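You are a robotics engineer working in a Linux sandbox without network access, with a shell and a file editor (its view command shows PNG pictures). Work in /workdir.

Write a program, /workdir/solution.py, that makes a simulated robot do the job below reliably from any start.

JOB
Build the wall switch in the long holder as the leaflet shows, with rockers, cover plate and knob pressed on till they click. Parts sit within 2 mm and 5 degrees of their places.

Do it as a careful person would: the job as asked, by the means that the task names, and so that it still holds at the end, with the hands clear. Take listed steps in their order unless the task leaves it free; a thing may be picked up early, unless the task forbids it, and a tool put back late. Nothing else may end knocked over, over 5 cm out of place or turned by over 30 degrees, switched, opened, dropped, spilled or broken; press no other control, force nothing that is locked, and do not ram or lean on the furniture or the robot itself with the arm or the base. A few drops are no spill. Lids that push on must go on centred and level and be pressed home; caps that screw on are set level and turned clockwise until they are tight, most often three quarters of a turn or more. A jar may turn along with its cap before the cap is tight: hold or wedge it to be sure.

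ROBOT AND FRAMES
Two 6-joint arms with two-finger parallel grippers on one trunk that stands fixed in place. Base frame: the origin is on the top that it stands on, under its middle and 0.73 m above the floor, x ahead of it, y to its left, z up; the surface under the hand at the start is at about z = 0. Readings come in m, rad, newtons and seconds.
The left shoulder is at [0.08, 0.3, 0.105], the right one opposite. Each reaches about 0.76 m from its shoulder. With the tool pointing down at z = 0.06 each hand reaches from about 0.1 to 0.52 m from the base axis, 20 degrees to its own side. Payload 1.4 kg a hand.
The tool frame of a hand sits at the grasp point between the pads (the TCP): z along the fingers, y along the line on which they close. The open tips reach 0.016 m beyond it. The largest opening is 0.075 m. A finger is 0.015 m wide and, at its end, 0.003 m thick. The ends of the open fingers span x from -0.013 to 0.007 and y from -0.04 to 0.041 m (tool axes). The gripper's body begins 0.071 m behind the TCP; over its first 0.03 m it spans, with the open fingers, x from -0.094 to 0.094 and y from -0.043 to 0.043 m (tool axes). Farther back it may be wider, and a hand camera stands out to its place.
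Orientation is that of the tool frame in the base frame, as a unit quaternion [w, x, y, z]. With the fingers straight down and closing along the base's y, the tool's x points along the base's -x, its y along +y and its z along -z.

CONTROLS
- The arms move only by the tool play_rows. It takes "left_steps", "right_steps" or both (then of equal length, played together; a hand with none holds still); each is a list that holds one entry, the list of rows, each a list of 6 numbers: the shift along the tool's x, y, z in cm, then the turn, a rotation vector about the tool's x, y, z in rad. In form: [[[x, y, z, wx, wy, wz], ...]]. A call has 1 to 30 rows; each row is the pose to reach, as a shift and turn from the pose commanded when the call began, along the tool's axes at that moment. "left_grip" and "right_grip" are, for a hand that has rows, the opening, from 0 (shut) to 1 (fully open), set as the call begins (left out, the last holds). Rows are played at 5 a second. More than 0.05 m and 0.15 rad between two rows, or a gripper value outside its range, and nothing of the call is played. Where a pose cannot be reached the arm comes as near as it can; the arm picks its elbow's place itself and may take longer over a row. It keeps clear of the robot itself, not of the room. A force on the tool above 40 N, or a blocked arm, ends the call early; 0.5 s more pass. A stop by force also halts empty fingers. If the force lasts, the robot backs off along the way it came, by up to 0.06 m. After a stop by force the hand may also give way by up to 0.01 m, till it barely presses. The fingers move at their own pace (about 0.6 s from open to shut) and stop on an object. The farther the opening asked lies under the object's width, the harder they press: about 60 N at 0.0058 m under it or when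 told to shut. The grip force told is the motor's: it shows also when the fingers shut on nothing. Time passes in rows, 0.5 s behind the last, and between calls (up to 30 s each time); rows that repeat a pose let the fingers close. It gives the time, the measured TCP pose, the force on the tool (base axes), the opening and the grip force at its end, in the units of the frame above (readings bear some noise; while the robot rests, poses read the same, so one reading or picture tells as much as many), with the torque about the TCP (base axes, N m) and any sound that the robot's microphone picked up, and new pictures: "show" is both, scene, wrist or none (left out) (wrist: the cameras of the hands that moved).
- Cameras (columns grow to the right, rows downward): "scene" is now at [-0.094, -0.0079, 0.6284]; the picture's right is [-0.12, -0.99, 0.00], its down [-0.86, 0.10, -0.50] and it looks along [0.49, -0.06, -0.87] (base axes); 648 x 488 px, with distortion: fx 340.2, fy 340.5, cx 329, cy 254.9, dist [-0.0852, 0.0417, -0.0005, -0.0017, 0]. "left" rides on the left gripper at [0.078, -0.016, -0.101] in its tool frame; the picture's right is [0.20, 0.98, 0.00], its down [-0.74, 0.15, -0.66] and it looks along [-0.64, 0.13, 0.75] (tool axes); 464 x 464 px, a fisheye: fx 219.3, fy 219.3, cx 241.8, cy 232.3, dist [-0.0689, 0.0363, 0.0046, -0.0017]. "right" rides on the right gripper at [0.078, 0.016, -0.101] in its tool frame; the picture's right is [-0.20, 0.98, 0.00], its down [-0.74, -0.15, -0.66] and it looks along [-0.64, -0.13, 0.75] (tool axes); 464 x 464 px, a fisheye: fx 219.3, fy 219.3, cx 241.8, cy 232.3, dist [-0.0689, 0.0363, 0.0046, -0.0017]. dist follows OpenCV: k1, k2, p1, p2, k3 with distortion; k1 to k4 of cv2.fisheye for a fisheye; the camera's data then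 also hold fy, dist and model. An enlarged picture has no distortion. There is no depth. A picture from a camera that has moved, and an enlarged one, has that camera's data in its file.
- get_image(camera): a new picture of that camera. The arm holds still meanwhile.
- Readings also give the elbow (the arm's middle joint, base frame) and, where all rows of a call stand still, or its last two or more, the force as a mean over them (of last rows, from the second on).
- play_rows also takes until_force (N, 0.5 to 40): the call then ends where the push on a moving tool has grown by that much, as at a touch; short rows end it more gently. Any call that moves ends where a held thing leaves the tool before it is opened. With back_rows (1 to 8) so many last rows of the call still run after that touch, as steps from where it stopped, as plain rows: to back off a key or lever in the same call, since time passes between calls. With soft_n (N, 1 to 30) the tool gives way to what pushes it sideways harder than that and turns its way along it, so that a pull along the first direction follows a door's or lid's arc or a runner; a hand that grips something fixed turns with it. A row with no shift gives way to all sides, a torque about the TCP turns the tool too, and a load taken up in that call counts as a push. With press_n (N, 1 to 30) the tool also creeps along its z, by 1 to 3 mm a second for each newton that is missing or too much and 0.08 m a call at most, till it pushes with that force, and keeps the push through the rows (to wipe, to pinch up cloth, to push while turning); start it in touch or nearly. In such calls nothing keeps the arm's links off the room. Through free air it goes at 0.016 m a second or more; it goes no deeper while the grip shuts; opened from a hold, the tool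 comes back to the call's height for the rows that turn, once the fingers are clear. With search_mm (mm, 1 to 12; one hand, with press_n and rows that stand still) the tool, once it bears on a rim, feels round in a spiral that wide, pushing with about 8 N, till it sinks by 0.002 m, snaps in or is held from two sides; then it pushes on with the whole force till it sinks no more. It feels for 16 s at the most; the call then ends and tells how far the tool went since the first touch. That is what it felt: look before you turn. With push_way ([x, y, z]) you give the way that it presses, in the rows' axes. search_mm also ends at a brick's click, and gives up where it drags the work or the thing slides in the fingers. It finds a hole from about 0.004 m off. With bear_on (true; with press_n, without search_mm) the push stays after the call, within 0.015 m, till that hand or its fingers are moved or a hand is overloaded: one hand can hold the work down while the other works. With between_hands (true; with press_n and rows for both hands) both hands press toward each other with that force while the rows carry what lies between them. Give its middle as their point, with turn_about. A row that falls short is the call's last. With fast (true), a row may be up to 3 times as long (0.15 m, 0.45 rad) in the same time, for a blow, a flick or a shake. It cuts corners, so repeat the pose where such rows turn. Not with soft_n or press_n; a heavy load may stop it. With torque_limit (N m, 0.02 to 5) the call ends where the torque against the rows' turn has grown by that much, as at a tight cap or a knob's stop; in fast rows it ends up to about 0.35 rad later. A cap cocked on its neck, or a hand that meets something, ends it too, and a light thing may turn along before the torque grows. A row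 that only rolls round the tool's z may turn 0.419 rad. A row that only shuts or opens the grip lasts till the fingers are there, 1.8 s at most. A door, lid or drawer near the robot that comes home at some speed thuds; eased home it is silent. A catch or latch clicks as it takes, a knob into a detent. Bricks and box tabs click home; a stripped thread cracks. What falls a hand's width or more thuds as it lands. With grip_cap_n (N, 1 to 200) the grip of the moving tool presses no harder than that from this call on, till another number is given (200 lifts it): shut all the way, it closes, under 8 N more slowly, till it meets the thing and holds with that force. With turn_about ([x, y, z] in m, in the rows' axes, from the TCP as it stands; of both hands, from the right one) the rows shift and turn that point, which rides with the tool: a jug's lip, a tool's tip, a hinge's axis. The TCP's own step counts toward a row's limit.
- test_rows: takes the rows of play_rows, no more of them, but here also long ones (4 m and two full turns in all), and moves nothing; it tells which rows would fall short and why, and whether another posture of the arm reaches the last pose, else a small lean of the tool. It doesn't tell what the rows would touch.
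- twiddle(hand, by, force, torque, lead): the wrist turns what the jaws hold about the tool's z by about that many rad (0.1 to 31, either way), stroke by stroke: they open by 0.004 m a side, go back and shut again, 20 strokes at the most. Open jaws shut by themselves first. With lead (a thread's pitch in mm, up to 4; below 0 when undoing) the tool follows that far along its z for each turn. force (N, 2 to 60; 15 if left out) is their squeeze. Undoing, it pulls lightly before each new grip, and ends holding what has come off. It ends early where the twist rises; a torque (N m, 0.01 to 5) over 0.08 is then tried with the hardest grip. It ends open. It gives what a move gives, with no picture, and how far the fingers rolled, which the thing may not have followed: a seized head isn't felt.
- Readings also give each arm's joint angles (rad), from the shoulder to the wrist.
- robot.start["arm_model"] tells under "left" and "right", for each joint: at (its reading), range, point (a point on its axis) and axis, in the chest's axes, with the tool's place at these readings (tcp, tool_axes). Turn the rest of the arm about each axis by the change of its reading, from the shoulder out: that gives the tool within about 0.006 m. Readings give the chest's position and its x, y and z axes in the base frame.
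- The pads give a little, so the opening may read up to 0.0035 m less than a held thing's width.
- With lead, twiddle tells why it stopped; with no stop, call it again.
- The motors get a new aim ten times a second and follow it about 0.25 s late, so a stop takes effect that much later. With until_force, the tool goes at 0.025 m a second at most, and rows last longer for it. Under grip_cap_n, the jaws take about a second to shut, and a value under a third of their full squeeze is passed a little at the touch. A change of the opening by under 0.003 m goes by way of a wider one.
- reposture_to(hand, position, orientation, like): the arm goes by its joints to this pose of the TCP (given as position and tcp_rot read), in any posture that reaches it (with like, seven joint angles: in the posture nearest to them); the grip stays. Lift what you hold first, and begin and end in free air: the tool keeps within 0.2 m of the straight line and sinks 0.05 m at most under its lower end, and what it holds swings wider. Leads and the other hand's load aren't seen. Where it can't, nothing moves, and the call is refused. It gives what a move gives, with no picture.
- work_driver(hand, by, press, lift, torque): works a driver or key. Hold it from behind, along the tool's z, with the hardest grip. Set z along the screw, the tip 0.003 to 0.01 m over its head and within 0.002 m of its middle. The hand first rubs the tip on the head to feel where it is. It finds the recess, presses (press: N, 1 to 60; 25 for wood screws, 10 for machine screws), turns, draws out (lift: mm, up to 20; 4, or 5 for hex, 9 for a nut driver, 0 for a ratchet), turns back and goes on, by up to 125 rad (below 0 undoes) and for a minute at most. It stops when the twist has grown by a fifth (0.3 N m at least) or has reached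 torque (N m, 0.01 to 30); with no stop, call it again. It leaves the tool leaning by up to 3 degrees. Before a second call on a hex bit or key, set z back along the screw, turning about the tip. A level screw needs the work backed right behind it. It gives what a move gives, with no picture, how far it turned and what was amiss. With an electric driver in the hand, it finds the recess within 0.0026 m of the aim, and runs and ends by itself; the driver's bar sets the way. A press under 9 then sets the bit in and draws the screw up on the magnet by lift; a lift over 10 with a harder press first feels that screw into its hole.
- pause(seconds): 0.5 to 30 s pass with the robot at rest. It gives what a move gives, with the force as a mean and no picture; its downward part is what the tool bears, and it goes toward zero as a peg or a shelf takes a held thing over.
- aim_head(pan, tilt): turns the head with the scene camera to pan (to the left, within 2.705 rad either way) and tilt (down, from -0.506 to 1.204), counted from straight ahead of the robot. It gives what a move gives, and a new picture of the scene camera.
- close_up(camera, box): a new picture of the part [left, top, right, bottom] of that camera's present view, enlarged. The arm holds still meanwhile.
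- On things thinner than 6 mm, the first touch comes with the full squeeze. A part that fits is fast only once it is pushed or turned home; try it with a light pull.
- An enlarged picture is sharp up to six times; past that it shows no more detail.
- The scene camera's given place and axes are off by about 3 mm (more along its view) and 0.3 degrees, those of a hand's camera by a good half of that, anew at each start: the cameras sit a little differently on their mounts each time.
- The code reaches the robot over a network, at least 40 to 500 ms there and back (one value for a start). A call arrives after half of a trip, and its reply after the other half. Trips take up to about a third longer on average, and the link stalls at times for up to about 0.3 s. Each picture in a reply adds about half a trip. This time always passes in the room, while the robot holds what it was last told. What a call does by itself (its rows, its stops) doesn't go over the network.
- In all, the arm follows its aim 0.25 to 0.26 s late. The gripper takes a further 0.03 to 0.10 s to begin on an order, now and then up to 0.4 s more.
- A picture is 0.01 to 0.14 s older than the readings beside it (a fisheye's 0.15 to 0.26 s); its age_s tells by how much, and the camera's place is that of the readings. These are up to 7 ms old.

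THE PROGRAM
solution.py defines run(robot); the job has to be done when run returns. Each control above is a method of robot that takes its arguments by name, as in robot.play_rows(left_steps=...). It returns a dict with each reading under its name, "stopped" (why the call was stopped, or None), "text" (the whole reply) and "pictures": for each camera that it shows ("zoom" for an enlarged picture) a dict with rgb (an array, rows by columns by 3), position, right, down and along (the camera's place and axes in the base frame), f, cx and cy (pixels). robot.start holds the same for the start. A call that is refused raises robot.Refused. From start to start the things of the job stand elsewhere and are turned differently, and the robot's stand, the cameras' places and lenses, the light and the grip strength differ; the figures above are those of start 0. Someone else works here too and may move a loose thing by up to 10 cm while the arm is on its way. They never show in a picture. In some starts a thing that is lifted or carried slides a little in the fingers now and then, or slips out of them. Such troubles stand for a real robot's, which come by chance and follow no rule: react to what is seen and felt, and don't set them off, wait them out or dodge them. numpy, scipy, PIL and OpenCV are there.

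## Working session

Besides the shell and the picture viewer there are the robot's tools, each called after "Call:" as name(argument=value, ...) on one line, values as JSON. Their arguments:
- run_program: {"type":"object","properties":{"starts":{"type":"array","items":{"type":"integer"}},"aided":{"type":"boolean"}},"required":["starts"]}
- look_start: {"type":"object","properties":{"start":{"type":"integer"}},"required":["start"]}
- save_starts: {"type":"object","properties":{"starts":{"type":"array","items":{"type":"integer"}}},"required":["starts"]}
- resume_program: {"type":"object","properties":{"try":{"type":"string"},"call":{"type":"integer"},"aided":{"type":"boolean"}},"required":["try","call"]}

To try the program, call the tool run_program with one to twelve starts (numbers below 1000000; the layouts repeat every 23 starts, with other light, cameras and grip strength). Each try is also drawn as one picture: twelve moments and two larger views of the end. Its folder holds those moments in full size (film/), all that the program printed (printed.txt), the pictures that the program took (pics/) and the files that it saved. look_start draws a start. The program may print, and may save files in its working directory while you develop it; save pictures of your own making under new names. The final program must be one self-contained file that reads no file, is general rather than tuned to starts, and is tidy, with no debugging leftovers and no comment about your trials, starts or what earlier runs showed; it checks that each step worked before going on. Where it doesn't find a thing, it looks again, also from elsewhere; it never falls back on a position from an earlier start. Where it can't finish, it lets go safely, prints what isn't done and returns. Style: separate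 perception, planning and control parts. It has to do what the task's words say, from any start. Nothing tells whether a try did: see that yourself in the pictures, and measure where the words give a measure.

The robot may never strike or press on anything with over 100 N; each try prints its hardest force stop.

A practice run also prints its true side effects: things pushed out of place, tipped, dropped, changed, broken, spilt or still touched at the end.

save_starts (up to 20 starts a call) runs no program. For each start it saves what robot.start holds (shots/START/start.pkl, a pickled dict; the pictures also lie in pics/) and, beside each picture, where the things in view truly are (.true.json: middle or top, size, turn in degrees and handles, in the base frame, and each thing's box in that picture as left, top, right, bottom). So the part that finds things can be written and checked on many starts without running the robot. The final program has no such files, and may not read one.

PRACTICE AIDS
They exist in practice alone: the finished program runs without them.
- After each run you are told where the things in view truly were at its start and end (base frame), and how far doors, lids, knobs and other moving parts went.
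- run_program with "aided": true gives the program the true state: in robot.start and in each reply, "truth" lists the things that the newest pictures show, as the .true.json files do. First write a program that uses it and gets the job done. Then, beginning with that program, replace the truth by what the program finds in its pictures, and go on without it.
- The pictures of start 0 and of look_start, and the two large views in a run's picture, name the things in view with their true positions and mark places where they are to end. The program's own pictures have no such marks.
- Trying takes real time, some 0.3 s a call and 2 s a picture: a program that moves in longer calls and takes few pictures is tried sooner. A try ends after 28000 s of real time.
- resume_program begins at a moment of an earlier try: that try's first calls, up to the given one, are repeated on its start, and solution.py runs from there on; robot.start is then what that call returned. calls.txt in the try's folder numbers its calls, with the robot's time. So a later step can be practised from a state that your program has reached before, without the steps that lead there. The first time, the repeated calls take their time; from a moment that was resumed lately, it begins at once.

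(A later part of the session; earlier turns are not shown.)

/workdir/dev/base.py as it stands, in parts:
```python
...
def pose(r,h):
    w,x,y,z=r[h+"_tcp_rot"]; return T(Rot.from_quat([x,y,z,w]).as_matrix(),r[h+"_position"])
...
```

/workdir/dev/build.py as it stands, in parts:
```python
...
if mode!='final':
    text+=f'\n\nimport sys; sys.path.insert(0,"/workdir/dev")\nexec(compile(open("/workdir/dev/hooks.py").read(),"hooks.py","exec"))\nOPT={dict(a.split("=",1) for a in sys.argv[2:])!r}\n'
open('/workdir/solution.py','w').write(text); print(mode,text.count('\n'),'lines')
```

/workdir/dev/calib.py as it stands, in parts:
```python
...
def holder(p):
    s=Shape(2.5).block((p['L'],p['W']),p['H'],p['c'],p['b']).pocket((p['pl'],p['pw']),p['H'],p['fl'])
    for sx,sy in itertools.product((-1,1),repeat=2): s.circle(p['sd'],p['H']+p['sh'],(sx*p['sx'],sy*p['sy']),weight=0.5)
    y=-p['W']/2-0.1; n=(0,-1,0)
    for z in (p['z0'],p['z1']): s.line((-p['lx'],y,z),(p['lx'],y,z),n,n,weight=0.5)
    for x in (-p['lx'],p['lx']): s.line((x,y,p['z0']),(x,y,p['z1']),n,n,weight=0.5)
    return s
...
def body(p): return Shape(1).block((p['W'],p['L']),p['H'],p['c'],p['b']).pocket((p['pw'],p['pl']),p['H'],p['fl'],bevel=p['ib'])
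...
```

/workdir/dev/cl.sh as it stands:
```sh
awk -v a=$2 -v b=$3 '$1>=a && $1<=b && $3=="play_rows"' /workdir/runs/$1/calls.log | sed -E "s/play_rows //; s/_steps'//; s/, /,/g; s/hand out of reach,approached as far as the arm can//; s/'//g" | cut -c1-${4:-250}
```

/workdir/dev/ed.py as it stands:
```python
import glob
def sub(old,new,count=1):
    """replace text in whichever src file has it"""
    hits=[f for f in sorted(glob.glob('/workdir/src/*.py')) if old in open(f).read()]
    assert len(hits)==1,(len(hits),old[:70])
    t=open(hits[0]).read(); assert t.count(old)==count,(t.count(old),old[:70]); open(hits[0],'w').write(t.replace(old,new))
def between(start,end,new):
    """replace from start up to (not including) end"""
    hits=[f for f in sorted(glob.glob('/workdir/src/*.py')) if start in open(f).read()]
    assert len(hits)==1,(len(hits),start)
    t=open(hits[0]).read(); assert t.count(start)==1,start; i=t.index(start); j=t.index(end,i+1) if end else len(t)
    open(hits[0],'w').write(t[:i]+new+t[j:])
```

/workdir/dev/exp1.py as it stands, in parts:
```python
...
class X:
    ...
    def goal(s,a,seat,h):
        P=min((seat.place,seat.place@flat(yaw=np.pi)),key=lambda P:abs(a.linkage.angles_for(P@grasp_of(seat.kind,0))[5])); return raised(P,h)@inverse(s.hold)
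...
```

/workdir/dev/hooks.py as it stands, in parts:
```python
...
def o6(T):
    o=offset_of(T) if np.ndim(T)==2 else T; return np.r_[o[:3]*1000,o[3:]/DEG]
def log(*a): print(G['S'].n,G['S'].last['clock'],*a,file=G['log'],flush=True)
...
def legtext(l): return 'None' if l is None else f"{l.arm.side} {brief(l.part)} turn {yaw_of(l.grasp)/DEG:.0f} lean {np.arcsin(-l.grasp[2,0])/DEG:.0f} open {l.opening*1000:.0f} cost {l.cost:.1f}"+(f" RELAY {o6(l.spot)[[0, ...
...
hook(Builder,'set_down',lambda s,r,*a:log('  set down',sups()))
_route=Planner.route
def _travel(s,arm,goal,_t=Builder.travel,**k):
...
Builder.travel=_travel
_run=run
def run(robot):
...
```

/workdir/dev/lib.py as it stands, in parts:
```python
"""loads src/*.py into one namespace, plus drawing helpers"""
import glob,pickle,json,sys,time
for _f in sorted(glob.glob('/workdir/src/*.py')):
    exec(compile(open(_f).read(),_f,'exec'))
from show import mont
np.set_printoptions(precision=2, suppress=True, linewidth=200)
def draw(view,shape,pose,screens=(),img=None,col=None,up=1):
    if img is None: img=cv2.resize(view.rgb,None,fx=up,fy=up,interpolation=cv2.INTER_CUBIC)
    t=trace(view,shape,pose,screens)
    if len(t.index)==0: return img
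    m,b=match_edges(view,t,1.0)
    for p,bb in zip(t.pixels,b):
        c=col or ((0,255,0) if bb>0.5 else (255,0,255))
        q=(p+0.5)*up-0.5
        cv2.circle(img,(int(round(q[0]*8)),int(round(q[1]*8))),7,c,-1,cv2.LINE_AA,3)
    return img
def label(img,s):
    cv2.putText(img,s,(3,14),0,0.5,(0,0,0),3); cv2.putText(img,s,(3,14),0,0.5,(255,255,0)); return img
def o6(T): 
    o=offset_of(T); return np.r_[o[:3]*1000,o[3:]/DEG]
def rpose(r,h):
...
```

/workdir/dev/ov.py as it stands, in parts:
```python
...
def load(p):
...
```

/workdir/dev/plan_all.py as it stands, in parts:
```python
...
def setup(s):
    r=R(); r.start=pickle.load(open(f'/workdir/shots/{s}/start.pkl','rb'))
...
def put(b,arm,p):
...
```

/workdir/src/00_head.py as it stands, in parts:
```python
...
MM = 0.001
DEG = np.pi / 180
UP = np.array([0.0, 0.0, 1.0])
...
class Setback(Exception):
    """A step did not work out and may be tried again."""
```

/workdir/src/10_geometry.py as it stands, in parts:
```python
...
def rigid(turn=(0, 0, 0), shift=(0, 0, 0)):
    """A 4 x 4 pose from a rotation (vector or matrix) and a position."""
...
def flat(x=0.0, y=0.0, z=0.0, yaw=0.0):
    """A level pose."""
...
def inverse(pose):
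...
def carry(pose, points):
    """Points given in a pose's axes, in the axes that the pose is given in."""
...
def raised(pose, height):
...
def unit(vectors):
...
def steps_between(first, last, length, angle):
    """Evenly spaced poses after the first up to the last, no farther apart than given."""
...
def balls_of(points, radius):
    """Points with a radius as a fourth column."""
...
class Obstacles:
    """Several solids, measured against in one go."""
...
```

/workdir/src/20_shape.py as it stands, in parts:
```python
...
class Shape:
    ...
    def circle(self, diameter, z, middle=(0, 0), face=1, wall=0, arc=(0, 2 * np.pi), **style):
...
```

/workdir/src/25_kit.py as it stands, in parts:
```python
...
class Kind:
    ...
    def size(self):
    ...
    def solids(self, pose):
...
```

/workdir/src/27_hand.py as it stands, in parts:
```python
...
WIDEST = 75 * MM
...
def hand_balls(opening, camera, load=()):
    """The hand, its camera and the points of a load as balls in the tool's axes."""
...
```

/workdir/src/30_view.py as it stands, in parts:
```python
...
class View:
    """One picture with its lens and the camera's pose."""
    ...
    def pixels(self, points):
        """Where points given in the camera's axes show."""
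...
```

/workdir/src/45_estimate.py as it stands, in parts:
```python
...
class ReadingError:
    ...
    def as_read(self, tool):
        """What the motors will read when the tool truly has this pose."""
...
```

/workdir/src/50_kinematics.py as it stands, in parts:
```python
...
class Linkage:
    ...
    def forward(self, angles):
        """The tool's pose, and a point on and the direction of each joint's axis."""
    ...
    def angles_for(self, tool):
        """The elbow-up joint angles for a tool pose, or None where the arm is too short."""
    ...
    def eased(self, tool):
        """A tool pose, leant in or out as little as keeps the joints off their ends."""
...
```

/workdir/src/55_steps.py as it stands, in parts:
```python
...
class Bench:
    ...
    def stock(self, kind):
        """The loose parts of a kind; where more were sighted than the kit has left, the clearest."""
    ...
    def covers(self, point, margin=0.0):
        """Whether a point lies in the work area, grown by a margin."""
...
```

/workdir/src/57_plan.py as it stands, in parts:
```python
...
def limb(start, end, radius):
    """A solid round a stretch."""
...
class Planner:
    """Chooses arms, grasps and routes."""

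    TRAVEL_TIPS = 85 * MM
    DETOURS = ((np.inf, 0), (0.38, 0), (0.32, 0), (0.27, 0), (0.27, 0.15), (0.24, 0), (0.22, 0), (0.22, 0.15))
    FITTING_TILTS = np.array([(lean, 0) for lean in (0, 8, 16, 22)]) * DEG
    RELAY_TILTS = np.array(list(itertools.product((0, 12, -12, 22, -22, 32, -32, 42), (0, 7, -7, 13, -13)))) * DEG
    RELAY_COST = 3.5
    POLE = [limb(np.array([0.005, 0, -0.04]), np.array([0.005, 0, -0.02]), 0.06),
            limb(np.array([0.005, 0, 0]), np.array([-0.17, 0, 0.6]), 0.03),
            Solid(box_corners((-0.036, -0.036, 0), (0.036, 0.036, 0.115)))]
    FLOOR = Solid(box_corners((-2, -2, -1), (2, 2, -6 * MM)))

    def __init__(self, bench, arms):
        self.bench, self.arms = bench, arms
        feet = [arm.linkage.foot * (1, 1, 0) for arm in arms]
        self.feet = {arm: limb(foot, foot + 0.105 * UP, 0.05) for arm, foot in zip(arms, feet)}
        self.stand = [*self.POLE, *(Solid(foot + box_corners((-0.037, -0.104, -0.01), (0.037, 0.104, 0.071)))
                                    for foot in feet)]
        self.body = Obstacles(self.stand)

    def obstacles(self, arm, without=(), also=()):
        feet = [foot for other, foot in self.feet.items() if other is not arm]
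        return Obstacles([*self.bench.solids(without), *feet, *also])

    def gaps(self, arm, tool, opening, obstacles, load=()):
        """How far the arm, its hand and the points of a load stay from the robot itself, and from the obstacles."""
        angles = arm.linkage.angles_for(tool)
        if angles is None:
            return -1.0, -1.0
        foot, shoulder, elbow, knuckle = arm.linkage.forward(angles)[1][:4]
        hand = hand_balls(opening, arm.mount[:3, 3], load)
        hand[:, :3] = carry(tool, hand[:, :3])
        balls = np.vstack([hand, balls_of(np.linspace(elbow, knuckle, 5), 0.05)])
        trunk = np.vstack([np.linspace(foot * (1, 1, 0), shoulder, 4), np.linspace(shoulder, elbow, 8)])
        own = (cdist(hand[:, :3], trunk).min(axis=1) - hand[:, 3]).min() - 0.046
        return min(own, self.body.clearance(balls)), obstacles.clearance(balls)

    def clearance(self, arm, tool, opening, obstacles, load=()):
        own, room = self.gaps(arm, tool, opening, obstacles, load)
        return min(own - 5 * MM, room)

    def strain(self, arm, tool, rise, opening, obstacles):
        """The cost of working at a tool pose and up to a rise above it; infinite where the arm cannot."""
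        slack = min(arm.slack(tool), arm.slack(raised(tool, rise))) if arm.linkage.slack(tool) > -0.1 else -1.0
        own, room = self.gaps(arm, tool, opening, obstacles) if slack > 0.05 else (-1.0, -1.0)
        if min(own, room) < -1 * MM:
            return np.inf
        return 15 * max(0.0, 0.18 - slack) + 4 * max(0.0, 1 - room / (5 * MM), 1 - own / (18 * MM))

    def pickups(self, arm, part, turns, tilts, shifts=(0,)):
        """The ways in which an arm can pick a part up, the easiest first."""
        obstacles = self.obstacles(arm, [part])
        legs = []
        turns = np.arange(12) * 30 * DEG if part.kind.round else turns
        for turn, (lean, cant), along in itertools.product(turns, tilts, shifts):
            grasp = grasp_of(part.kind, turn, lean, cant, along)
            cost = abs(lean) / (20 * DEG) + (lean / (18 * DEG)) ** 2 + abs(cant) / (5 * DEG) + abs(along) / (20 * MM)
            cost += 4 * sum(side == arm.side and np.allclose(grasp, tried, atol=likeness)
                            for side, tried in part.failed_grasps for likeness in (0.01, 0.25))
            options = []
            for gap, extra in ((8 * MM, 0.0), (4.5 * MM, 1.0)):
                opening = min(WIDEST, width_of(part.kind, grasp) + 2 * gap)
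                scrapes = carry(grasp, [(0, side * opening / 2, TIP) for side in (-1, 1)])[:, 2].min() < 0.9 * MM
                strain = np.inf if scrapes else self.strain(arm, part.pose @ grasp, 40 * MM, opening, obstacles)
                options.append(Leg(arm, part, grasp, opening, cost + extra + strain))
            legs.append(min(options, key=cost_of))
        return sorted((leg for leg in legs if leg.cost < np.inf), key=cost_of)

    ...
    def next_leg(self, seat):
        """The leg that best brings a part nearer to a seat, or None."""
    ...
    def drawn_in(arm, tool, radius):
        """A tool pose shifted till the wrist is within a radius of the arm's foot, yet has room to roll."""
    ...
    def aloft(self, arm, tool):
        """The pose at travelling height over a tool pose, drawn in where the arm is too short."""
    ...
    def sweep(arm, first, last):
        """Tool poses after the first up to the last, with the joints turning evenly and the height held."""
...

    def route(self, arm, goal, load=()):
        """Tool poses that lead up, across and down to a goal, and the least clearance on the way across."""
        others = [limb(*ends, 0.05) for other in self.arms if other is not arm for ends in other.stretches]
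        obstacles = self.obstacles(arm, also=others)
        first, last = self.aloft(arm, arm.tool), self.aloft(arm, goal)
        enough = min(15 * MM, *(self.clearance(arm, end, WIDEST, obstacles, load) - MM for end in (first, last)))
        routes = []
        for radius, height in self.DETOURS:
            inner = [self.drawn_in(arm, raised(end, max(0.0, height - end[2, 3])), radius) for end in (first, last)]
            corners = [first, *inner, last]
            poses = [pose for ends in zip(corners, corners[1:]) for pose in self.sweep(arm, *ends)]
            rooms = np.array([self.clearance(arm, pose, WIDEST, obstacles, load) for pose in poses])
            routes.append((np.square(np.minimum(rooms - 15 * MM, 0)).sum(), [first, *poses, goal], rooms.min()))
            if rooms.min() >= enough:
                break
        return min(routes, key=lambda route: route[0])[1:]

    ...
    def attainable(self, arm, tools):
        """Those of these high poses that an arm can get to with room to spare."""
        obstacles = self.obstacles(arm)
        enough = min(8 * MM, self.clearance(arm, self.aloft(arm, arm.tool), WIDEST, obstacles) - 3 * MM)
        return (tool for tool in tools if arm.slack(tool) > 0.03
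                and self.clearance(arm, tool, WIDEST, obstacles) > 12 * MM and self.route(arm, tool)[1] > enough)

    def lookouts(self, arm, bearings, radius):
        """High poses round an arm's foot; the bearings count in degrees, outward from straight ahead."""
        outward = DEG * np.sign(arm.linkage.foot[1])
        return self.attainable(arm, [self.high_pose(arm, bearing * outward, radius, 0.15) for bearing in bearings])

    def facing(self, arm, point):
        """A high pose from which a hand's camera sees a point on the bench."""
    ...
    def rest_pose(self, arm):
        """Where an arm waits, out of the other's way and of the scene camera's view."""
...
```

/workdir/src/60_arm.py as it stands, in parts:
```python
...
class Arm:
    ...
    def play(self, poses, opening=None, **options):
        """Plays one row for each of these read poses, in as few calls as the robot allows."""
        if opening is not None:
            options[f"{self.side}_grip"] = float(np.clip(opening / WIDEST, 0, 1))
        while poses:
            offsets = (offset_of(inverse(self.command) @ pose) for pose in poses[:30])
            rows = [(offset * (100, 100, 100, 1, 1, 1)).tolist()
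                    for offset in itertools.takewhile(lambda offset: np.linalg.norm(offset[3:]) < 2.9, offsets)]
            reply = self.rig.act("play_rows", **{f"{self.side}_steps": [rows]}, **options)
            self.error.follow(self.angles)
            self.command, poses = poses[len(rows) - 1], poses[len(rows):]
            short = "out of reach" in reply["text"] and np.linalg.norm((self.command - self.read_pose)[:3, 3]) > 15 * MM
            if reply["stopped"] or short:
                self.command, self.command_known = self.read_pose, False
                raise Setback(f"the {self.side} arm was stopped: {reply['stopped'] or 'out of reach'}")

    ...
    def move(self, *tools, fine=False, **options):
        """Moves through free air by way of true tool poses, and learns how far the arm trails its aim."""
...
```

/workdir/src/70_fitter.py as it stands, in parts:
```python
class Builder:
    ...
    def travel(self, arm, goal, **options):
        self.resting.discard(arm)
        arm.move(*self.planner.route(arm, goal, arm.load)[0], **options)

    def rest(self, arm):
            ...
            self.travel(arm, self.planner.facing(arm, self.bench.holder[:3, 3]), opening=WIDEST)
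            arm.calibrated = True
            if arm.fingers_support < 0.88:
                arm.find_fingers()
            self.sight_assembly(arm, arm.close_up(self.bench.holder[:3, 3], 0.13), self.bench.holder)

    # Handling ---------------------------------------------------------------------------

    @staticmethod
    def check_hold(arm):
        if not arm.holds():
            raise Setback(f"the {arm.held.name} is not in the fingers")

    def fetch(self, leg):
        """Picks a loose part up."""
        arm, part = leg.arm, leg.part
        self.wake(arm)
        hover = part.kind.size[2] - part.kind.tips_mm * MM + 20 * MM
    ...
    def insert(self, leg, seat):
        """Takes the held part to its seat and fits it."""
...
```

```bash
cd /workdir && cat > dev/ov2.py <<'E'
__name__='x'
exec(open('/workdir/dev/plan_all.py').read())
out=pickle.load(open('runs/017_start0/pole.pkl','rb'))
b=setup(0); ims=[]
for pic,r in out:
    b.rig.readings=r
    v=View(pic); U=1.7; img=cv2.resize(v.rgb,None,fx=U,fy=U)
    def ball(c,r,col):
        p=carry(inverse(v.pose),c); q=v.pixels(p); rr=np.linalg.norm(v.pixels(p+unit(np.cross(p,(0,1,0)))*r)-q)
        cv2.circle(img,tuple((q*U).astype(int)),int(rr*U),col,1,cv2.LINE_AA)
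    arm=b.arms[1]
    tool,J,A=arm.linkage.forward(arm.angles)
    ball(J[4]+0.02*A[4],0.045,(255,0,0)); ball(J[3],0.05,(0,255,0)); ball(J[2],0.05,(0,255,0)); ball(J[1],0.05,(0,255,0))
    for t in np.linspace(0,1,7): ball(np.array([0.005,0,0])*(1-t)+t*np.array([-.17,0,.6]),0.03,(255,255,0))
    ims.append(img)
cv2.imwrite('dev/m.png',np.hstack(ims)[...,::-1])
E
python dev/ov2.py
```

```text
(no output)
```

View /workdir/dev/m.png

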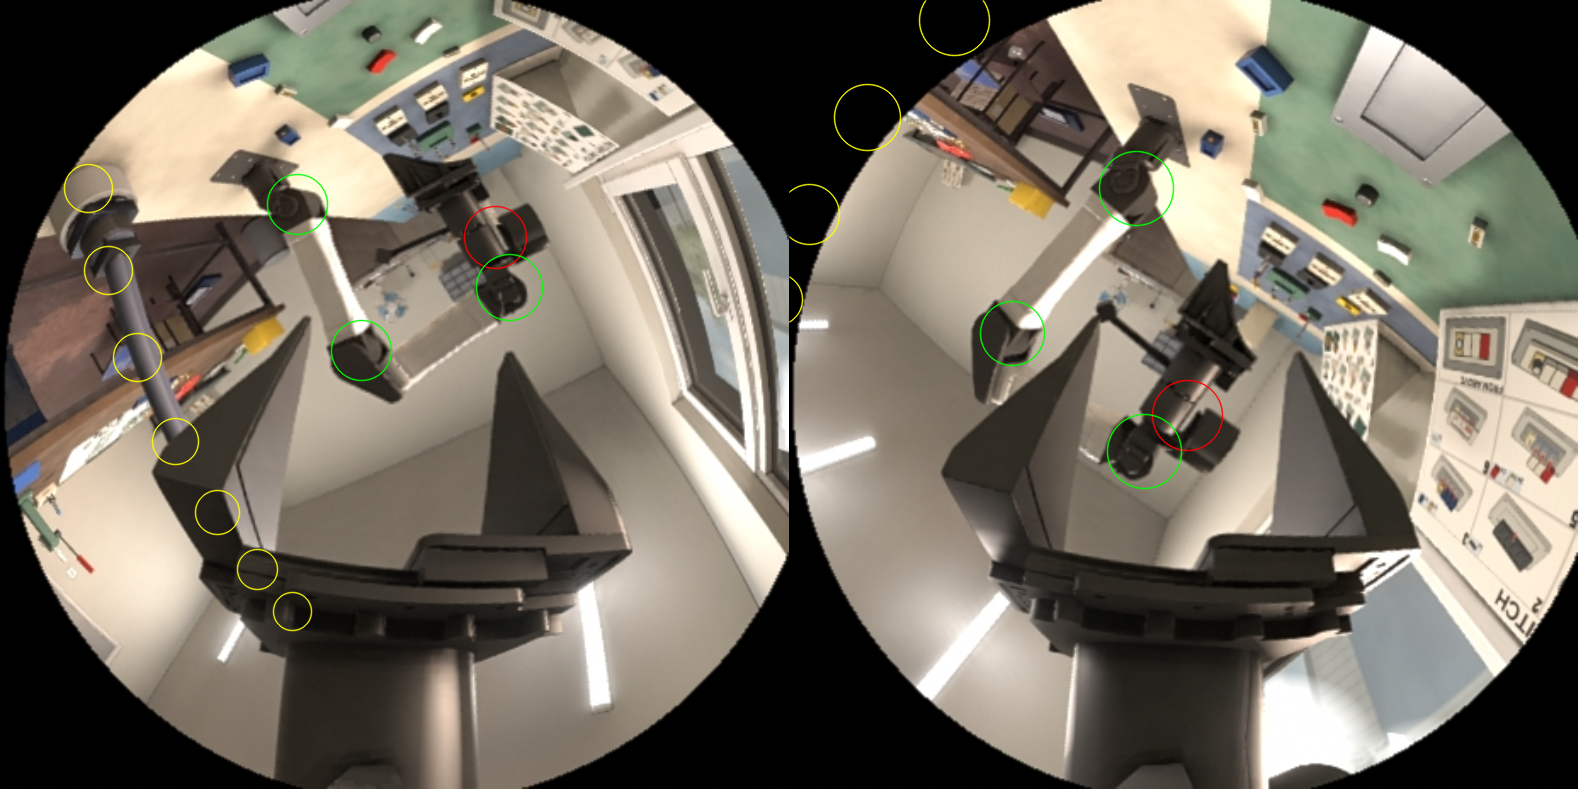

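```bash
cd /workdir && cat > /tmp/e.py <<'E'
import sys; sys.path.insert(0,'/workdir/dev')
from ed import *
sub('''    DETOURS = ((np.inf, 0), (0.38, 0), (0.32, 0), (0.27, 0), (0.27, 0.15), (0.24, 0), (0.22, 0), (0.22, 0.15))
''','''    DETOURS = list(itertools.product((0, 0.35, 0.7), (0.38, 0.32, 0.27, 0.24, 0.21, 0.18), (0, 0.15)))
''')
sub('''        self.feet = {arm: limb(foot, foot + 0.105 * UP, 0.05) for arm, foot in zip(arms, feet)}
''','''        self.resting = {arm: limb(foot, foot * (1, 0.85, 1) + 0.4 * UP, 0.055) for arm, foot in zip(arms, feet)}
''')
sub('''        feet = [foot for other, foot in self.feet.items() if other is not arm]
        return Obstacles([*self.bench.solids(without), *feet, *also])
''','''        others = [solid for other, solid in self.resting.items() if other is not arm]
        return Obstacles([*self.bench.solids(without), *others, *also])
''')
between('''        foot, shoulder, elbow, knuckle = arm.linkage.forward(angles)[1][:4]''','''    def clearance(self, arm, tool''','''        foot, shoulder, elbow, knuckle, swing = arm.linkage.forward(angles)[1][:5]
        motor = swing + 0.7 * (swing - carry(tool, arm.linkage.wrist_in_tool))
        hand = hand_balls(opening, arm.mount[:3, 3], load)
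        hand[:, :3] = carry(tool, hand[:, :3])
        balls = np.vstack([hand, balls_of(motor, 0.045), balls_of(np.linspace(elbow, knuckle, 5), 0.05)])
        trunk = np.vstack([np.linspace(foot * (1, 1, 0), shoulder, 4), np.linspace(shoulder, elbow, 8)])
        own = (cdist(hand[:, :3], trunk).min(axis=1) - hand[:, 3]).min() - 0.046
        return min(own, self.body.clearance(balls)), obstacles.clearance(balls)

''')
between('''    def strain(self''','''    def pickups(self''','''    def strain(self, arm, tool, rise, opening, obstacles):
        """The cost of working at a tool pose and up to a rise above it; infinite where the arm cannot."""
        if arm.linkage.slack(tool) < -0.1:
            return np.inf
        read = arm.error.as_read(tool)
        slack = min(arm.linkage.slack(read), arm.linkage.slack(raised(read, rise)))
        own, room = self.gaps(arm, tool, opening, obstacles) if slack > 0.05 else (-1.0, -1.0)
        if min(own, room) > -1 * MM:
            own = min(own, self.gaps(arm, read, opening, obstacles)[0],
                      *self.gaps(arm, self.aloft(arm, tool), opening, obstacles))
        if min(own, room) <= -1 * MM:
            return np.inf
        return 15 * max(0.0, 0.18 - slack) + 4 * max(0.0, 1 - room / (5 * MM), 1 - own / (18 * MM))

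''')
between('''    def route(self, arm, goal''','''    @staticmethod
    def high_pose''','''    def stations(self, arm, ends):
        """Poses by way of which a route may lead: its ends raised, drawn in and swung toward the front."""
        foot = rigid(shift=arm.linkage.foot)
        for (swing, radius, height), end in itertools.product(self.DETOURS, ends):
            x, y, _ = carry(inverse(foot) @ end, arm.linkage.wrist_in_tool)
            inner = self.drawn_in(arm, raised(end, max(0.0, height - end[2, 3])), radius)
            yield arm.linkage.eased(foot @ flat(yaw=-swing * np.arctan2(y, x)) @ inverse(foot) @ inner)

    def route(self, arm, goal, margin):
        """Tool poses that lead up, across and down to a goal with a margin to spare, or None.

        Near an end that has less than the margin itself, the route has to gain room as it leaves that end.
        """
        others = [limb(*ends, 0.05) for other in self.arms if other is not arm for ends in other.stretches]
        obstacles = self.obstacles(arm, also=others)
        ends = self.aloft(arm, arm.tool), self.aloft(arm, goal)
        rooms = [self.clearance(arm, end, WIDEST, obstacles, arm.load) for end in ends]

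        def clear(pose):
            near = (room - 2 * MM + margin * np.linalg.norm(pose[:3, 3] - end[:3, 3]) / 0.15
                    for end, room in zip(ends, rooms))
            return self.clearance(arm, pose, WIDEST, obstacles, arm.load) > min(margin, *near)

        def reach(paths, station):
            onward = ((path, self.sweep(arm, path[-1], station)) for path in paths)
            return next((path + poses for path, poses in onward if all(map(clear, poses))), None)

        trees = [[[end]] for end in ends]
        for station in filter(clear, itertools.chain(ends[1:], self.stations(arm, ends))):
            out, back = paths = [reach(tree, station) for tree in trees]
            if out and back:
                return [*out, *back[-2::-1], goal]
            for tree, path in zip(trees, paths):
                tree += [path] if path else []
        return None

''')
between('''        enough = min(8 * MM, self.clearance(arm, self.aloft(arm, arm.tool)''','''    def lookouts(self''','''        return (tool for tool in tools if arm.slack(tool) > 0.03
                and self.clearance(arm, tool, WIDEST, obstacles) > 12 * MM and self.route(arm, tool, 9 * MM))

''')
sub('''        self.resting.discard(arm)
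        arm.move(*self.planner.route(arm, goal, arm.load)[0], **options)
''','''        routes = (self.planner.route(arm, goal, margin * MM) for margin in (15, 9, 3))
        route = next(filter(None, routes), None)
        if route is None:
            raise Setback(f"the {arm.side} arm has no clear way")
        self.resting.discard(arm)
        arm.move(*route, **options)
''')
E
python /tmp/e.py && python - <<'E'
t=open('/workdir/dev/hooks.py').read()
i=t.index('_route=Planner.route'); j=t.index('_run=run')
t=t[:i]+'''def _route(s,arm,goal,margin,_r=Planner.route):
    t=time.process_time(); r=_r(s,arm,goal,margin); t=time.process_time()-t
    if r is None or t>1: log('   route',arm.side,goal[:3,3],margin,r and len(r),'%.1fs'%t)
    return r
Planner.route=_route
'''+t[j:]
open('/workdir/dev/hooks.py','w').write(t)
E
cat > dev/sim.py <<'E'
"""kinematic dry run of whole jobs: python sim.py seed layouts... (seed>0: every part is moved by up to 10 cm)"""
import sys; _a=sys.argv[1:]; __name__='x'
exec(open('/workdir/dev/plan_all.py').read())
def go(b,arm,goal,out,tag):
    t=time.time()
    for m in (15,9,3):
        r=b.planner.route(arm,goal,m*MM)
        if r: break
    t=time.time()-t
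    if not r: out.append(f'NOWAY {tag} {arm.side[0]} {(goal[:2,3]*1000).round()}')
    else:
        ob=b.planner.obstacles(arm); room=min(b.planner.clearance(arm,p,WIDEST,ob,arm.load) for p in r[:-1])
        if m<15 or t>2 or room<0.003: out.append(f'{tag} {arm.side[0]} m{m} n{len(r)} room{room*1000:.0f} {t:.0f}s')
    put(b,arm,arm.linkage.eased(goal)); b.resting.discard(arm)
def rest(b,arm,out):
    if arm not in b.resting:
        p=b.planner.rest_pose(arm); o=p[:2,3]-arm.linkage.foot[:2]; be=np.arctan2(o[1],o[0])/DEG*np.sign(arm.linkage.foot[1])
        if abs(be-80)>1 and f'rest{arm.side[0]}{be:.0f}' not in out: out.append(f'rest{arm.side[0]}{be:.0f}')
        go(b,arm,p,out,'rest'); b.resting.add(arm)
def wake(b,arm,out):
    for o in b.arms:
        if o is not arm: rest(b,o,out)
    if not arm.calibrated: go(b,arm,b.planner.facing(arm,b.bench.holder[:3,3]),out,'face'); arm.calibrated=True
def shove(b,part,rng):
    ob=b.planner.obstacles(None,[part],b.planner.stand); half=part.kind.size[:2]/2
    fp=[(x,y,.002) for x in np.linspace(-half[0],half[0],7) for y in np.linspace(-half[1],half[1],4)]
    for k in range(50):
        a=rng.uniform(0,7); d=rng.uniform(.04,.1); p=flat(d*np.cos(a),d*np.sin(a))@part.pose@flat(yaw=rng.uniform(-.6,.6))
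        if b.bench.covers(p[:3,3]) and ob.clearance(balls_of(carry(p,fp),0))>0.015: part.pose=p; return
seed=int(_a[0])
for s in map(int,_a[1:]):
    b=setup(s); out=[]; t=time.time(); rng=np.random.default_rng(seed*100+s)
    for arm in b.arms: put(b,arm,Planner.drawn_in(arm,raised(arm.tool,max(0.0,0.15-arm.tool[2,3])),0.26))
    for arm in b.arms: rest(b,arm,out)
    if seed:
        for part in b.bench.loose: shove(b,part,rng)
    for seat in b.bench.empty:
        for k in range(3):
            leg=b.planner.next_leg(seat)
            if leg is None: out.append('NONE '+seat.kind.name+str([o6(p.pose)[[0,1,5]].round() for p in b.bench.stock(seat.kind)])); break
            if leg.cost>(5 if seed else 2.5): out.append(legtext(leg))
            arm=leg.arm; wake(b,arm,out)
            go(b,arm,raised(leg.part.pose@leg.grasp,0.024),out,'fetch'); b.bench.loose.remove(leg.part)
            arm.held,arm.hold=leg.part.kind,inverse(leg.grasp)
            place=leg.spot if leg.spot is not None else seat.place@leg.turn
            go(b,arm,raised(place@leg.grasp,0.03),out,'bring'); arm.held=None
            if leg.spot is None: break
            leg.part.pose=leg.spot; b.bench.loose.append(leg.part)
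        seat.pose=seat.place
    for arm in b.arms: rest(b,arm,out)
    print(s,'%.0fs'%(time.time()-t),' | '.join(out),flush=True)
E
cat > dev/sim.sh <<'E'
cd /workdir; (OMP_NUM_THREADS=1 python dev/sim.py $1 $(seq 0 11) > /tmp/a.txt 2>&1 &  OMP_NUM_THREADS=1 python dev/sim.py $1 $(seq 12 22) > /tmp/b.txt 2>&1; wait); echo; cat /tmp/a.txt /tmp/b.txt | sed -E 's/ +/ /g; s/\[ /[/g; s/\.( |\])/\1/g'
E
bash dev/sim.sh 0
```

```text
0 5s restl60 | r h body@148,-259 t180 ln-0 o56 c7.6 RELAY[220 0 0] | r rocker@211,-345 t180 ln-0 o56 c2.7
1 10s l frame@176,229 t180 ln-0 o70 c5.5 RELAY[140 -60 -60] | bring l m15 n12 room-1 0s | r rocker@198,-199 t90 ln-0 o39 c3.5 RELAY[220 0 180]
2 8s restl-15 | rest l m15 n7 room-7 0s | r module@544,-181 t180 ln-0 o56 c4.9 RELAY[260 20 0] | r slider@169,-280 t180 ln-0 o44 c7.2 RELAY[260 20 30] | fetch r m15 n26 room-2 0s | bring r m15 n13 room-2 0s | r rocker@614,-282 t90 ln32 o39 c8.3 RELAY[280 20 60]
3 2s restl60
4 7s r h body@36,-170 t90 ln-0 o31 c9.9 RELAY[220 0 180] | fetch r m9 n21 room9 1s
5 8s r module@432,-145 t180 ln22 o56 c3.1 | l slider@153,270 t-90 ln-22 o29 c6.6 RELAY[220 0 90] | fetch l m15 n14 room-5 0s | bring l m15 n20 room-5 0s | r rocker@369,-195 t0 ln-0 o56 c3.5 RELAY[220 0 180]
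6 3s l frame@214,241 t0 ln-0 o70 c2.8
7 12s restl60 | r r knob@85,7 t-30 ln8 o37 c4.8
8 4s restl20 | l plate@136,164 t180 ln-0 o75 c3.5 RELAY[220 0 -90]
9 3s l h body@171,-173 t180 ln22 o56 c2.6 | l slider@393,-82 t180 ln22 o44 c2.6 | r slider@432,-246 t180 ln22 o44 c2.6
10 4s restl20 | r module@72,-441 t-90 ln-0 o38 c8.1 RELAY[220 0 0] | l plate@231,187 t180 ln16 o75 c2.8
11 3s restl20 | r h body@97,-71 t-0 ln22 o56 c3.4
12 24s restl-60 | rest l m15 n10 room-18 0s | r frame@9,-191 t0 ln-12 o70 c7.2 RELAY[240 -360 180] | fetch r m3 n22 room3 7s | bring r m3 n26 room2 6s | r h body@605,-208 t85 ln21 o38 c10.7 RELAY[300 -40 120] | r module@144,-254 t90 ln-22 o38 c7.8 RELAY[300 -60 60] | fetch r m15 n18 room-7 0s | bring r m15 n10 room-7 0s
13 3s r rocker@319,-270 t180 ln22 o56 c2.6
14 3s restl60
15 6s l frame@187,405 t180 ln-12 o70 c4.5 RELAY[140 40 -60] | l h body@145,-130 t180 ln22 o56 c3.1 | r module@452,-105 t180 ln22 o56 c3.3
16 21s r h body@380,-181 t0 ln-0 o56 c3.5 RELAY[220 0 180] | l h body@98,-34 t-0 ln8 o56 c4.3 | l h body@142,220 t-90 ln-0 o38 c6.9 RELAY[220 0 180] | l rocker@270,-186 t-0 ln22 o56 c3.1
17 4s l h body@302,-154 t180 ln22 o56 c2.6 | r h body@432,-152 t180 ln22 o56 c2.6 | r slider@409,-207 t180 ln22 o44 c2.6
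18 6s restl60 | r slider@113,-36 t90 ln-0 o29 c3.5 RELAY[220 0 180]
19 12s r h body@567,-103 t3 ln22 o56 c8.1 RELAY[220 0 180] | r module@111,39 t-90 ln-0 o38 c3.8 RELAY[220 0 0] | l slider@104,-13 t-0 ln8 o44 c2.6 | r slider@327,-177 t0 ln-0 o44 c3.5 RELAY[220 0 180]
20 6s r rocker@149,-211 t179 ln-12 o56 c5.9 RELAY[240 -40 90]
21 5s restl20 | NONE contact slider[] | r rocker@160,-217 t-90 ln-0 o39 c3.9 RELAY[220 0 0]
22 8s r h body@527,-75 t-93 ln12 o38 c8.7 RELAY[240 -20 -30] | fetch r m15 n9 room1 0s | bring r m15 n12 room1 0s | r rocker@292,-201 t0 ln-0 o56 c3.5 RELAY[240 0 180]
```

```bash
cd /workdir && cat > /tmp/e.py <<'E'
import sys; sys.path.insert(0,'/workdir/dev')
from ed import *
between('''    def gaps(self, arm, tool''','''    def pickups(self''','''    def gaps(self, arm, tool, opening, obstacles, load=()):
        """How far a hand with its load and forearm stays from its own upper arm, the stand and the obstacles."""
        angles = arm.linkage.angles_for(tool)
        if angles is None:
            return -np.ones(3)
        foot, shoulder, elbow, knuckle, swing = arm.linkage.forward(angles)[1][:5]
        motor = swing + 0.7 * (swing - carry(tool, arm.linkage.wrist_in_tool))
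        hand = hand_balls(opening, arm.mount[:3, 3], load)
        hand[:, :3] = carry(tool, hand[:, :3])
        balls = np.vstack([hand, balls_of(motor, 0.045), balls_of(np.linspace(elbow, knuckle, 5), 0.05)])
        upper_arm = np.vstack([np.linspace(foot * (1, 1, 0), shoulder, 4), np.linspace(shoulder, elbow, 8)])
        own = (cdist(hand[:, :3], upper_arm).min(axis=1) - hand[:, 3]).min() - 0.046
        return np.array([own, self.body.clearance(balls), obstacles.clearance(balls)])

    def strain(self, arm, tool, rise, opening, obstacles):
        """The cost of working at a tool pose and up to a rise above it; infinite where the arm cannot."""
        if arm.linkage.slack(tool) < -0.1:
            return np.inf
        read = arm.error.as_read(tool)
        slack = min(arm.linkage.slack(read), arm.linkage.slack(raised(read, rise)))
        if slack < 0.05 or (gaps := self.gaps(arm, tool, opening, obstacles)).min() < -1 * MM:
            return np.inf
        body = min(*gaps[:2], *self.gaps(arm, read, opening, obstacles)[:2],
                   *self.gaps(arm, self.aloft(arm, tool), opening, obstacles))
        if body < -1 * MM:
            return np.inf
        return 15 * max(0.0, 0.18 - slack) + 4 * max(0.0, 1 - gaps[2] / (5 * MM), 1 - body / (18 * MM))

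''')
between('''        rooms = [self.clearance(arm, end, WIDEST''','''        def reach(paths''','''        end_gaps = [self.gaps(arm, end, WIDEST, obstacles, arm.load) for end in ends]

        def clear(pose):
            near = [gaps - 2 * MM + margin * np.linalg.norm(pose[:3, 3] - end[:3, 3]) / np.array([0.6, 0.12, 0.12])
                    for end, gaps in zip(ends, end_gaps)]
            needed = np.min([margin + np.array([5, 5, 0]) * MM, *near], axis=0)
            return (self.gaps(arm, pose, WIDEST, obstacles, arm.load) > needed).all()

''')
sub("and self.clearance(arm, tool, WIDEST, obstacles) > 12 * MM and","and self.gaps(arm, tool, WIDEST, obstacles).min() > 14 * MM and")
sub('''            if reply["stopped"] or short:
                self.command, self.command_known = self.read_pose, False
                raise Setback(f"the {self.side} arm was stopped: {reply['stopped'] or 'out of reach'}")''','''            if reply["stopped"] or short or "leant on" in reply["text"]:
                self.command, self.command_known = self.read_pose, False
                raise Setback(f"the {self.side} arm was stopped: {reply['stopped'] or 'it has no room there'}")''')
E
python /tmp/e.py; sed -i 's/room=min(b.planner.clearance(arm,p,WIDEST,ob,arm.load) for p in r\[:-1\])/room=np.min([b.planner.gaps(arm,p,WIDEST,ob,arm.load) for p in r[:-1]],axis=0)/; s/room<0.003/room.min()<0.005/; s/room{room\*1000:.0f}/room{(room*1000).round()}/' dev/sim.py; bash dev/sim.sh 0 | grep -E "room|NO"
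python - <<'E'
__name__='x'
exec(open('/workdir/dev/plan_all.py').read())
for s in range(23):
    b=setup(s)
    for arm in b.arms:
        g=Planner.drawn_in(arm,raised(arm.tool,max(0.0,0.15-arm.tool[2,3])),0.26)
        names=list(b.bench.KEEP_OUT)+['board']
        R=np.array([[b.planner.gaps(arm,p,WIDEST,Obstacles([so]))[2] for so in b.bench.furniture+[b.bench.board]] for p in [arm.tool]+steps_between(arm.tool,g,0.025,1)])*1000
        if R.min()<25: print(s,arm.side,{n:R[:,i].round().tolist() for i,n in enumerate(names) if R[:,i].min()<25})
E
```

```text
1 11s l frame@176,229 t180 ln-0 o70 c5.5 RELAY[140 -60 -60] | bring l m15 n12 room[4 12 37] 0s | r rocker@198,-199 t90 ln-0 o39 c3.5 RELAY[220 0 180]
2 9s restl-15 | rest l m15 n7 room[47 133 -7] 0s | r module@544,-181 t180 ln-0 o56 c4.9 RELAY[260 20 0] | r slider@169,-280 t180 ln-0 o44 c7.2 RELAY[260 20 30] | fetch r m15 n26 room[3 30 35] 0s | bring r m15 n13 room[3 30 36] 0s | r rocker@614,-282 t90 ln32 o39 c8.3 RELAY[280 20 60]
4 7s r h body@36,-170 t90 ln-0 o31 c9.9 RELAY[220 0 180] | fetch r m9 n21 room[16 14 61] 1s
5 9s r module@432,-145 t180 ln22 o56 c3.1 | l slider@153,270 t-90 ln-22 o29 c6.6 RELAY[220 0 90] | fetch l m15 n14 room[0 26 41] 0s | bring l m15 n20 room[0 26 33] 0s | r rocker@369,-195 t0 ln-0 o56 c3.5 RELAY[220 0 180]
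12 24s restl-60 | rest l m15 n10 room[46 75 -18] 0s | r frame@9,-191 t0 ln-12 o70 c7.2 RELAY[240 -360 180] | fetch r m3 n22 room[19 8 72] 7s | bring r m3 n28 room[19 7 53] 6s | r h body@605,-208 t85 ln21 o38 c10.7 RELAY[300 -40 120] | r module@144,-254 t90 ln-22 o38 c7.8 RELAY[300 -60 60] | fetch r m15 n18 room[-2 22 48] 0s | bring r m15 n10 room[-2 22 38] 0s
21 5s restl20 | NONE contact slider[] | r rocker@160,-217 t-90 ln-0 o39 c3.9 RELAY[220 0 0]
22 8s r h body@527,-75 t-93 ln12 o38 c8.7 RELAY[240 -20 -30] | fetch r m15 n9 room[81 109 1] 0s | bring r m15 n12 room[111 99 1] 0s | r rocker@292,-201 t0 ln-0 o56 c3.5 RELAY[240 0 180]Traceback (most recent call last):
  File "<stdin>", line 4, in <module>
  File "<string>", line 7, in setup
TypeError: 'numpy.ndarray' object is not callable
```

```bash
cd /workdir && cat > /tmp/e.py <<'E'
import sys; sys.path.insert(0,'/workdir/dev')
from ed import *
sub("needed = np.min([margin + np.array([5, 5, 0]) * MM, *near], axis=0)\n            return (self.gaps(arm, pose, WIDEST, obstacles, arm.load) > needed).all()",
    "return (self.gaps(arm, pose, WIDEST, obstacles, arm.load) > np.min([margins, *near], axis=0)).all()")
sub("near = [gaps - 2 * MM + margin * np.linalg.norm(pose[:3, 3] - end[:3, 3]) / np.array([0.6, 0.12, 0.12])","near = [gaps - 2 * MM + margins * np.linalg.norm(pose[:3, 3] - end[:3, 3]) / (0.8, 0.16, 0.12)")
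sub('''    def route(self, arm, goal, margin):
        """Tool poses that lead up, across and down to a goal with a margin to spare, or None.

        Near an end that has less than the margin itself, the route has to gain room as it leaves that end.''','''    def route(self, arm, goal, margins):
        """Tool poses that lead up, across and down to a goal with a margin for each gap, or None.

        Where an end has less room than that, the route has to gain room as it leaves that end.''')
sub("self.route(arm, tool, 9 * MM))","self.route(arm, tool, self.MARGINS[1]))")
sub("routes = (self.planner.route(arm, goal, margin * MM) for margin in (15, 9, 3))","routes = (self.planner.route(arm, goal, margins) for margins in Planner.MARGINS)")
sub("    DETOURS = list(","    MARGINS = np.array([(20, 20, 15), (12, 12, 9), (5, 5, 9), (2, 2, 2)]) * MM\n    DETOURS = list(")
E
python /tmp/e.py; sed -i 's/for m in (15,9,3):/for m,mm in zip((15,9,5,2),Planner.MARGINS):/; s/goal,m\*MM)/goal,mm)/' dev/sim.py; python dev/sim.py 0 12
python - <<'E'
__name__='x'
exec(open('/workdir/dev/plan_all.py').read())
for s in range(23):
    b=setup(s)
    for arm in b.arms:
        g=Planner.drawn_in(arm,raised(arm.tool,max(0.0,0.15-arm.tool[2,3])),0.26)
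        names=list(b.bench.KEEP_OUT)+['board']
        X=np.array([[b.planner.gaps(arm,p,WIDEST,Obstacles([so]))[2] for so in b.bench.furniture+[b.bench.board]] for p in [arm.tool]+steps_between(arm.tool,g,0.025,1)])*1000
        if X.min()<25: print(s,arm.side,arm.tool[:3,3],{n:X[:,i].round().tolist() for i,n in enumerate(names) if X[:,i].min()<25})
E
bash dev/sim.sh 1 | grep -oE "^[0-9]+ [0-9]+s|NO[^|]*" | tr '\n' ' '
```

```text
12 24s restl-60 | rest l m15 n10 room[ 46.  75. -18.] 0s | r  frame@9,-191 t0 ln-12 o70 c7.2 RELAY[ 240. -360.  180.] | fetch r m5 n20 room[19.  7. 72.] 7s | bring r m5 n26 room[19.  7. 53.] 6s | r h body@605,-208 t85 ln21 o38 c10.7 RELAY[300. -40. 120.] | r module@144,-254 t90 ln-22 o38 c7.8 RELAY[300. -60.  60.] | fetch r m15 n18 room[-2. 22. 48.] 0s | bring r m15 n10 room[-2. 22. 38.] 0s
2 left [0.31 0.3  0.18] {'wall': [24.0, 8.0, -7.0], 'board': [32.0, 17.0, 3.0]}
5 right [ 0.4  -0.3   0.13] {'other kit': [5.0, 9.0, 12.0, 16.0, 20.0, 24.0], 'other leaflet': [-27.0, -23.0, -3.0, 22.0, 46.0, 70.0]}
9 right [ 0.4  -0.3   0.13] {'other leaflet': [15.0, 15.0, 15.0, 30.0, 55.0, 79.0]}
12 left [0.3  0.24 0.3 ] {'wall': [8.0, -5.0, -18.0], 'sill': [34.0, 30.0, 21.0], 'board': [23.0, 16.0, 16.0]}
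15 right [ 0.4  -0.3   0.13] {'other kit': [5.0, 8.0, 12.0, 16.0, 20.0, 24.0], 'other leaflet': [-27.0, -24.0, -1.0, 23.0, 47.0, 72.0]}
16 right [ 0.4  -0.3   0.13] {'other kit': [5.0, 9.0, 13.0, 16.0, 20.0, 24.0], 'other leaflet': [-28.0, -24.0, -5.0, 19.0, 43.0, 67.0]}
17 right [ 0.4  -0.3   0.13] {'other leaflet': [14.0, 14.0, 14.0, 28.0, 52.0, 77.0]}
19 right [ 0.4  -0.3   0.13] {'other kit': [4.0, 8.0, 12.0, 16.0, 20.0, 24.0], 'other leaflet': [-27.0, -23.0, 1.0, 25.0, 50.0, 74.0]}
22 right [ 0.4  -0.3   0.13] {'other leaflet': [7.0, 7.0, 6.0, 23.0, 47.0, 71.0]}
0 7s 1 6s 2 16s 3 6s 4 17s 5 6s 6 4s 7 5s 8 4s 9 10s 10 11s 11 6s 12 17s 13 6s 14 3s 15 9s 16 9s 17 19s 18 5s 19 8s 20 6s 21 2s NONE contact slider[] 22 7s 
```

```bash
cd /workdir && python - <<'E'
__name__='x'
exec(open('/workdir/dev/plan_all.py').read())
for s in (2,12):
    b=setup(s); arm=b.arms[0]
    print(s,o6(b.bench.holder),o6(b.bench.leaflet),arm.angles,o6(arm.tool))
    g=Planner.drawn_in(arm,raised(arm.tool,max(0.0,0.15-arm.tool[2,3])),0.26)
    for t in (arm.tool,g):
        q=arm.linkage.angles_for(t); J=arm.linkage.forward(q)[1]
        print(q,t[:3,3],'\n',carry(inverse(b.bench.holder),J[:5])[:,1:].T*1000)
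E
for r in runs/*_start{2,25,35}; do echo $r; bash dev/cl.sh $(basename $r) 0 12 260 | grep left; done
```

```text
2 [ 302.   -133.08    0.      0.      0.    -44.95] [429.79  16.37   0.     0.     0.   -48.52] [ 0.01 -0.36  1.93  1.07  1.57  0.01] [308.   297.2  181.1   -0.16 151.18  -0.62]
[ 0.01 -0.36  1.93  1.07  1.57  0.01] [0.31 0.3  0.18] 
 [[135.53 149.53  83.48 255.26 304.54]
 [ 64.2  105.1  351.76 412.83 367.1 ]]
[ 0.01 -0.2   1.82  1.02  1.57  0.01] [0.35 0.3  0.18] 
 [[135.53 149.53 112.26 285.92 335.2 ]
 [ 64.2  105.1  363.71 412.84 367.11]]
12 [ 227.63 -131.74    0.      0.      0.    -44.88] [408.61 -52.31   0.     0.     0.   -38.58] [ 0.18 -0.17  1.29  1.52  1.53  0.18] [300.8  241.5  295.2    0.47 151.77 -10.03]
[ 0.18 -0.17  1.29  1.52  1.53  0.18] [0.3  0.24 0.3 ] 
 [[187.67 199.01 173.52 284.05 324.07]
 [ 64.2  105.1  365.31 526.16 480.42]]
[ 0.18 -0.01  1.15  1.5   1.53  0.18] [0.35 0.23 0.3 ] 
 [[187.67 199.01 197.31 309.61 349.62]
 [ 64.2  105.1  369.13 526.16 480.42]]
runs/004_start2
runs/014_start25
1 1.1 {left: 2x[0.0,0.0,0.0,0.0,0.0,0.0]} ([0.3081,0.2969,0.1811],[-0.2,-0.3,0.1],0.075,[0.009,-0.365,0.0,1.93,1.072,1.567,0.009]) []
8 11.6 {left: 11x[6.31,-4.84,0.12,0.06,0.5,0.26]} ([0.2536,0.248,0.1491],[-1.5,1.7,-0.5],0.075,[0.262,-0.106,0.0,1.829,1.414,1.571,0.003]) []
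runs/016_start35
1 1.2 {left: 3x[-3.87,-0.63,2.15,0.0,0.0,0.0]} ([0.3433,0.2334,0.2947],[-2.5,0.6,-4.1],0.0752,[0.18,-0.016,0.0,1.155,1.501,1.529,0.182]) []
8 12.1 {left: 19x[23.18,-9.55,5.52,0.14,0.51,1.01]} ([0.1607,0.1259,0.1509],[1.9,-1.7,0.6],0.0752,[1.042,-0.098,0.0,1.815,1.424,1.567,0.002]) []awk: fatal: cannot open file `/workdir/runs/004_start2/calls.log' for reading: No such file or directory
```

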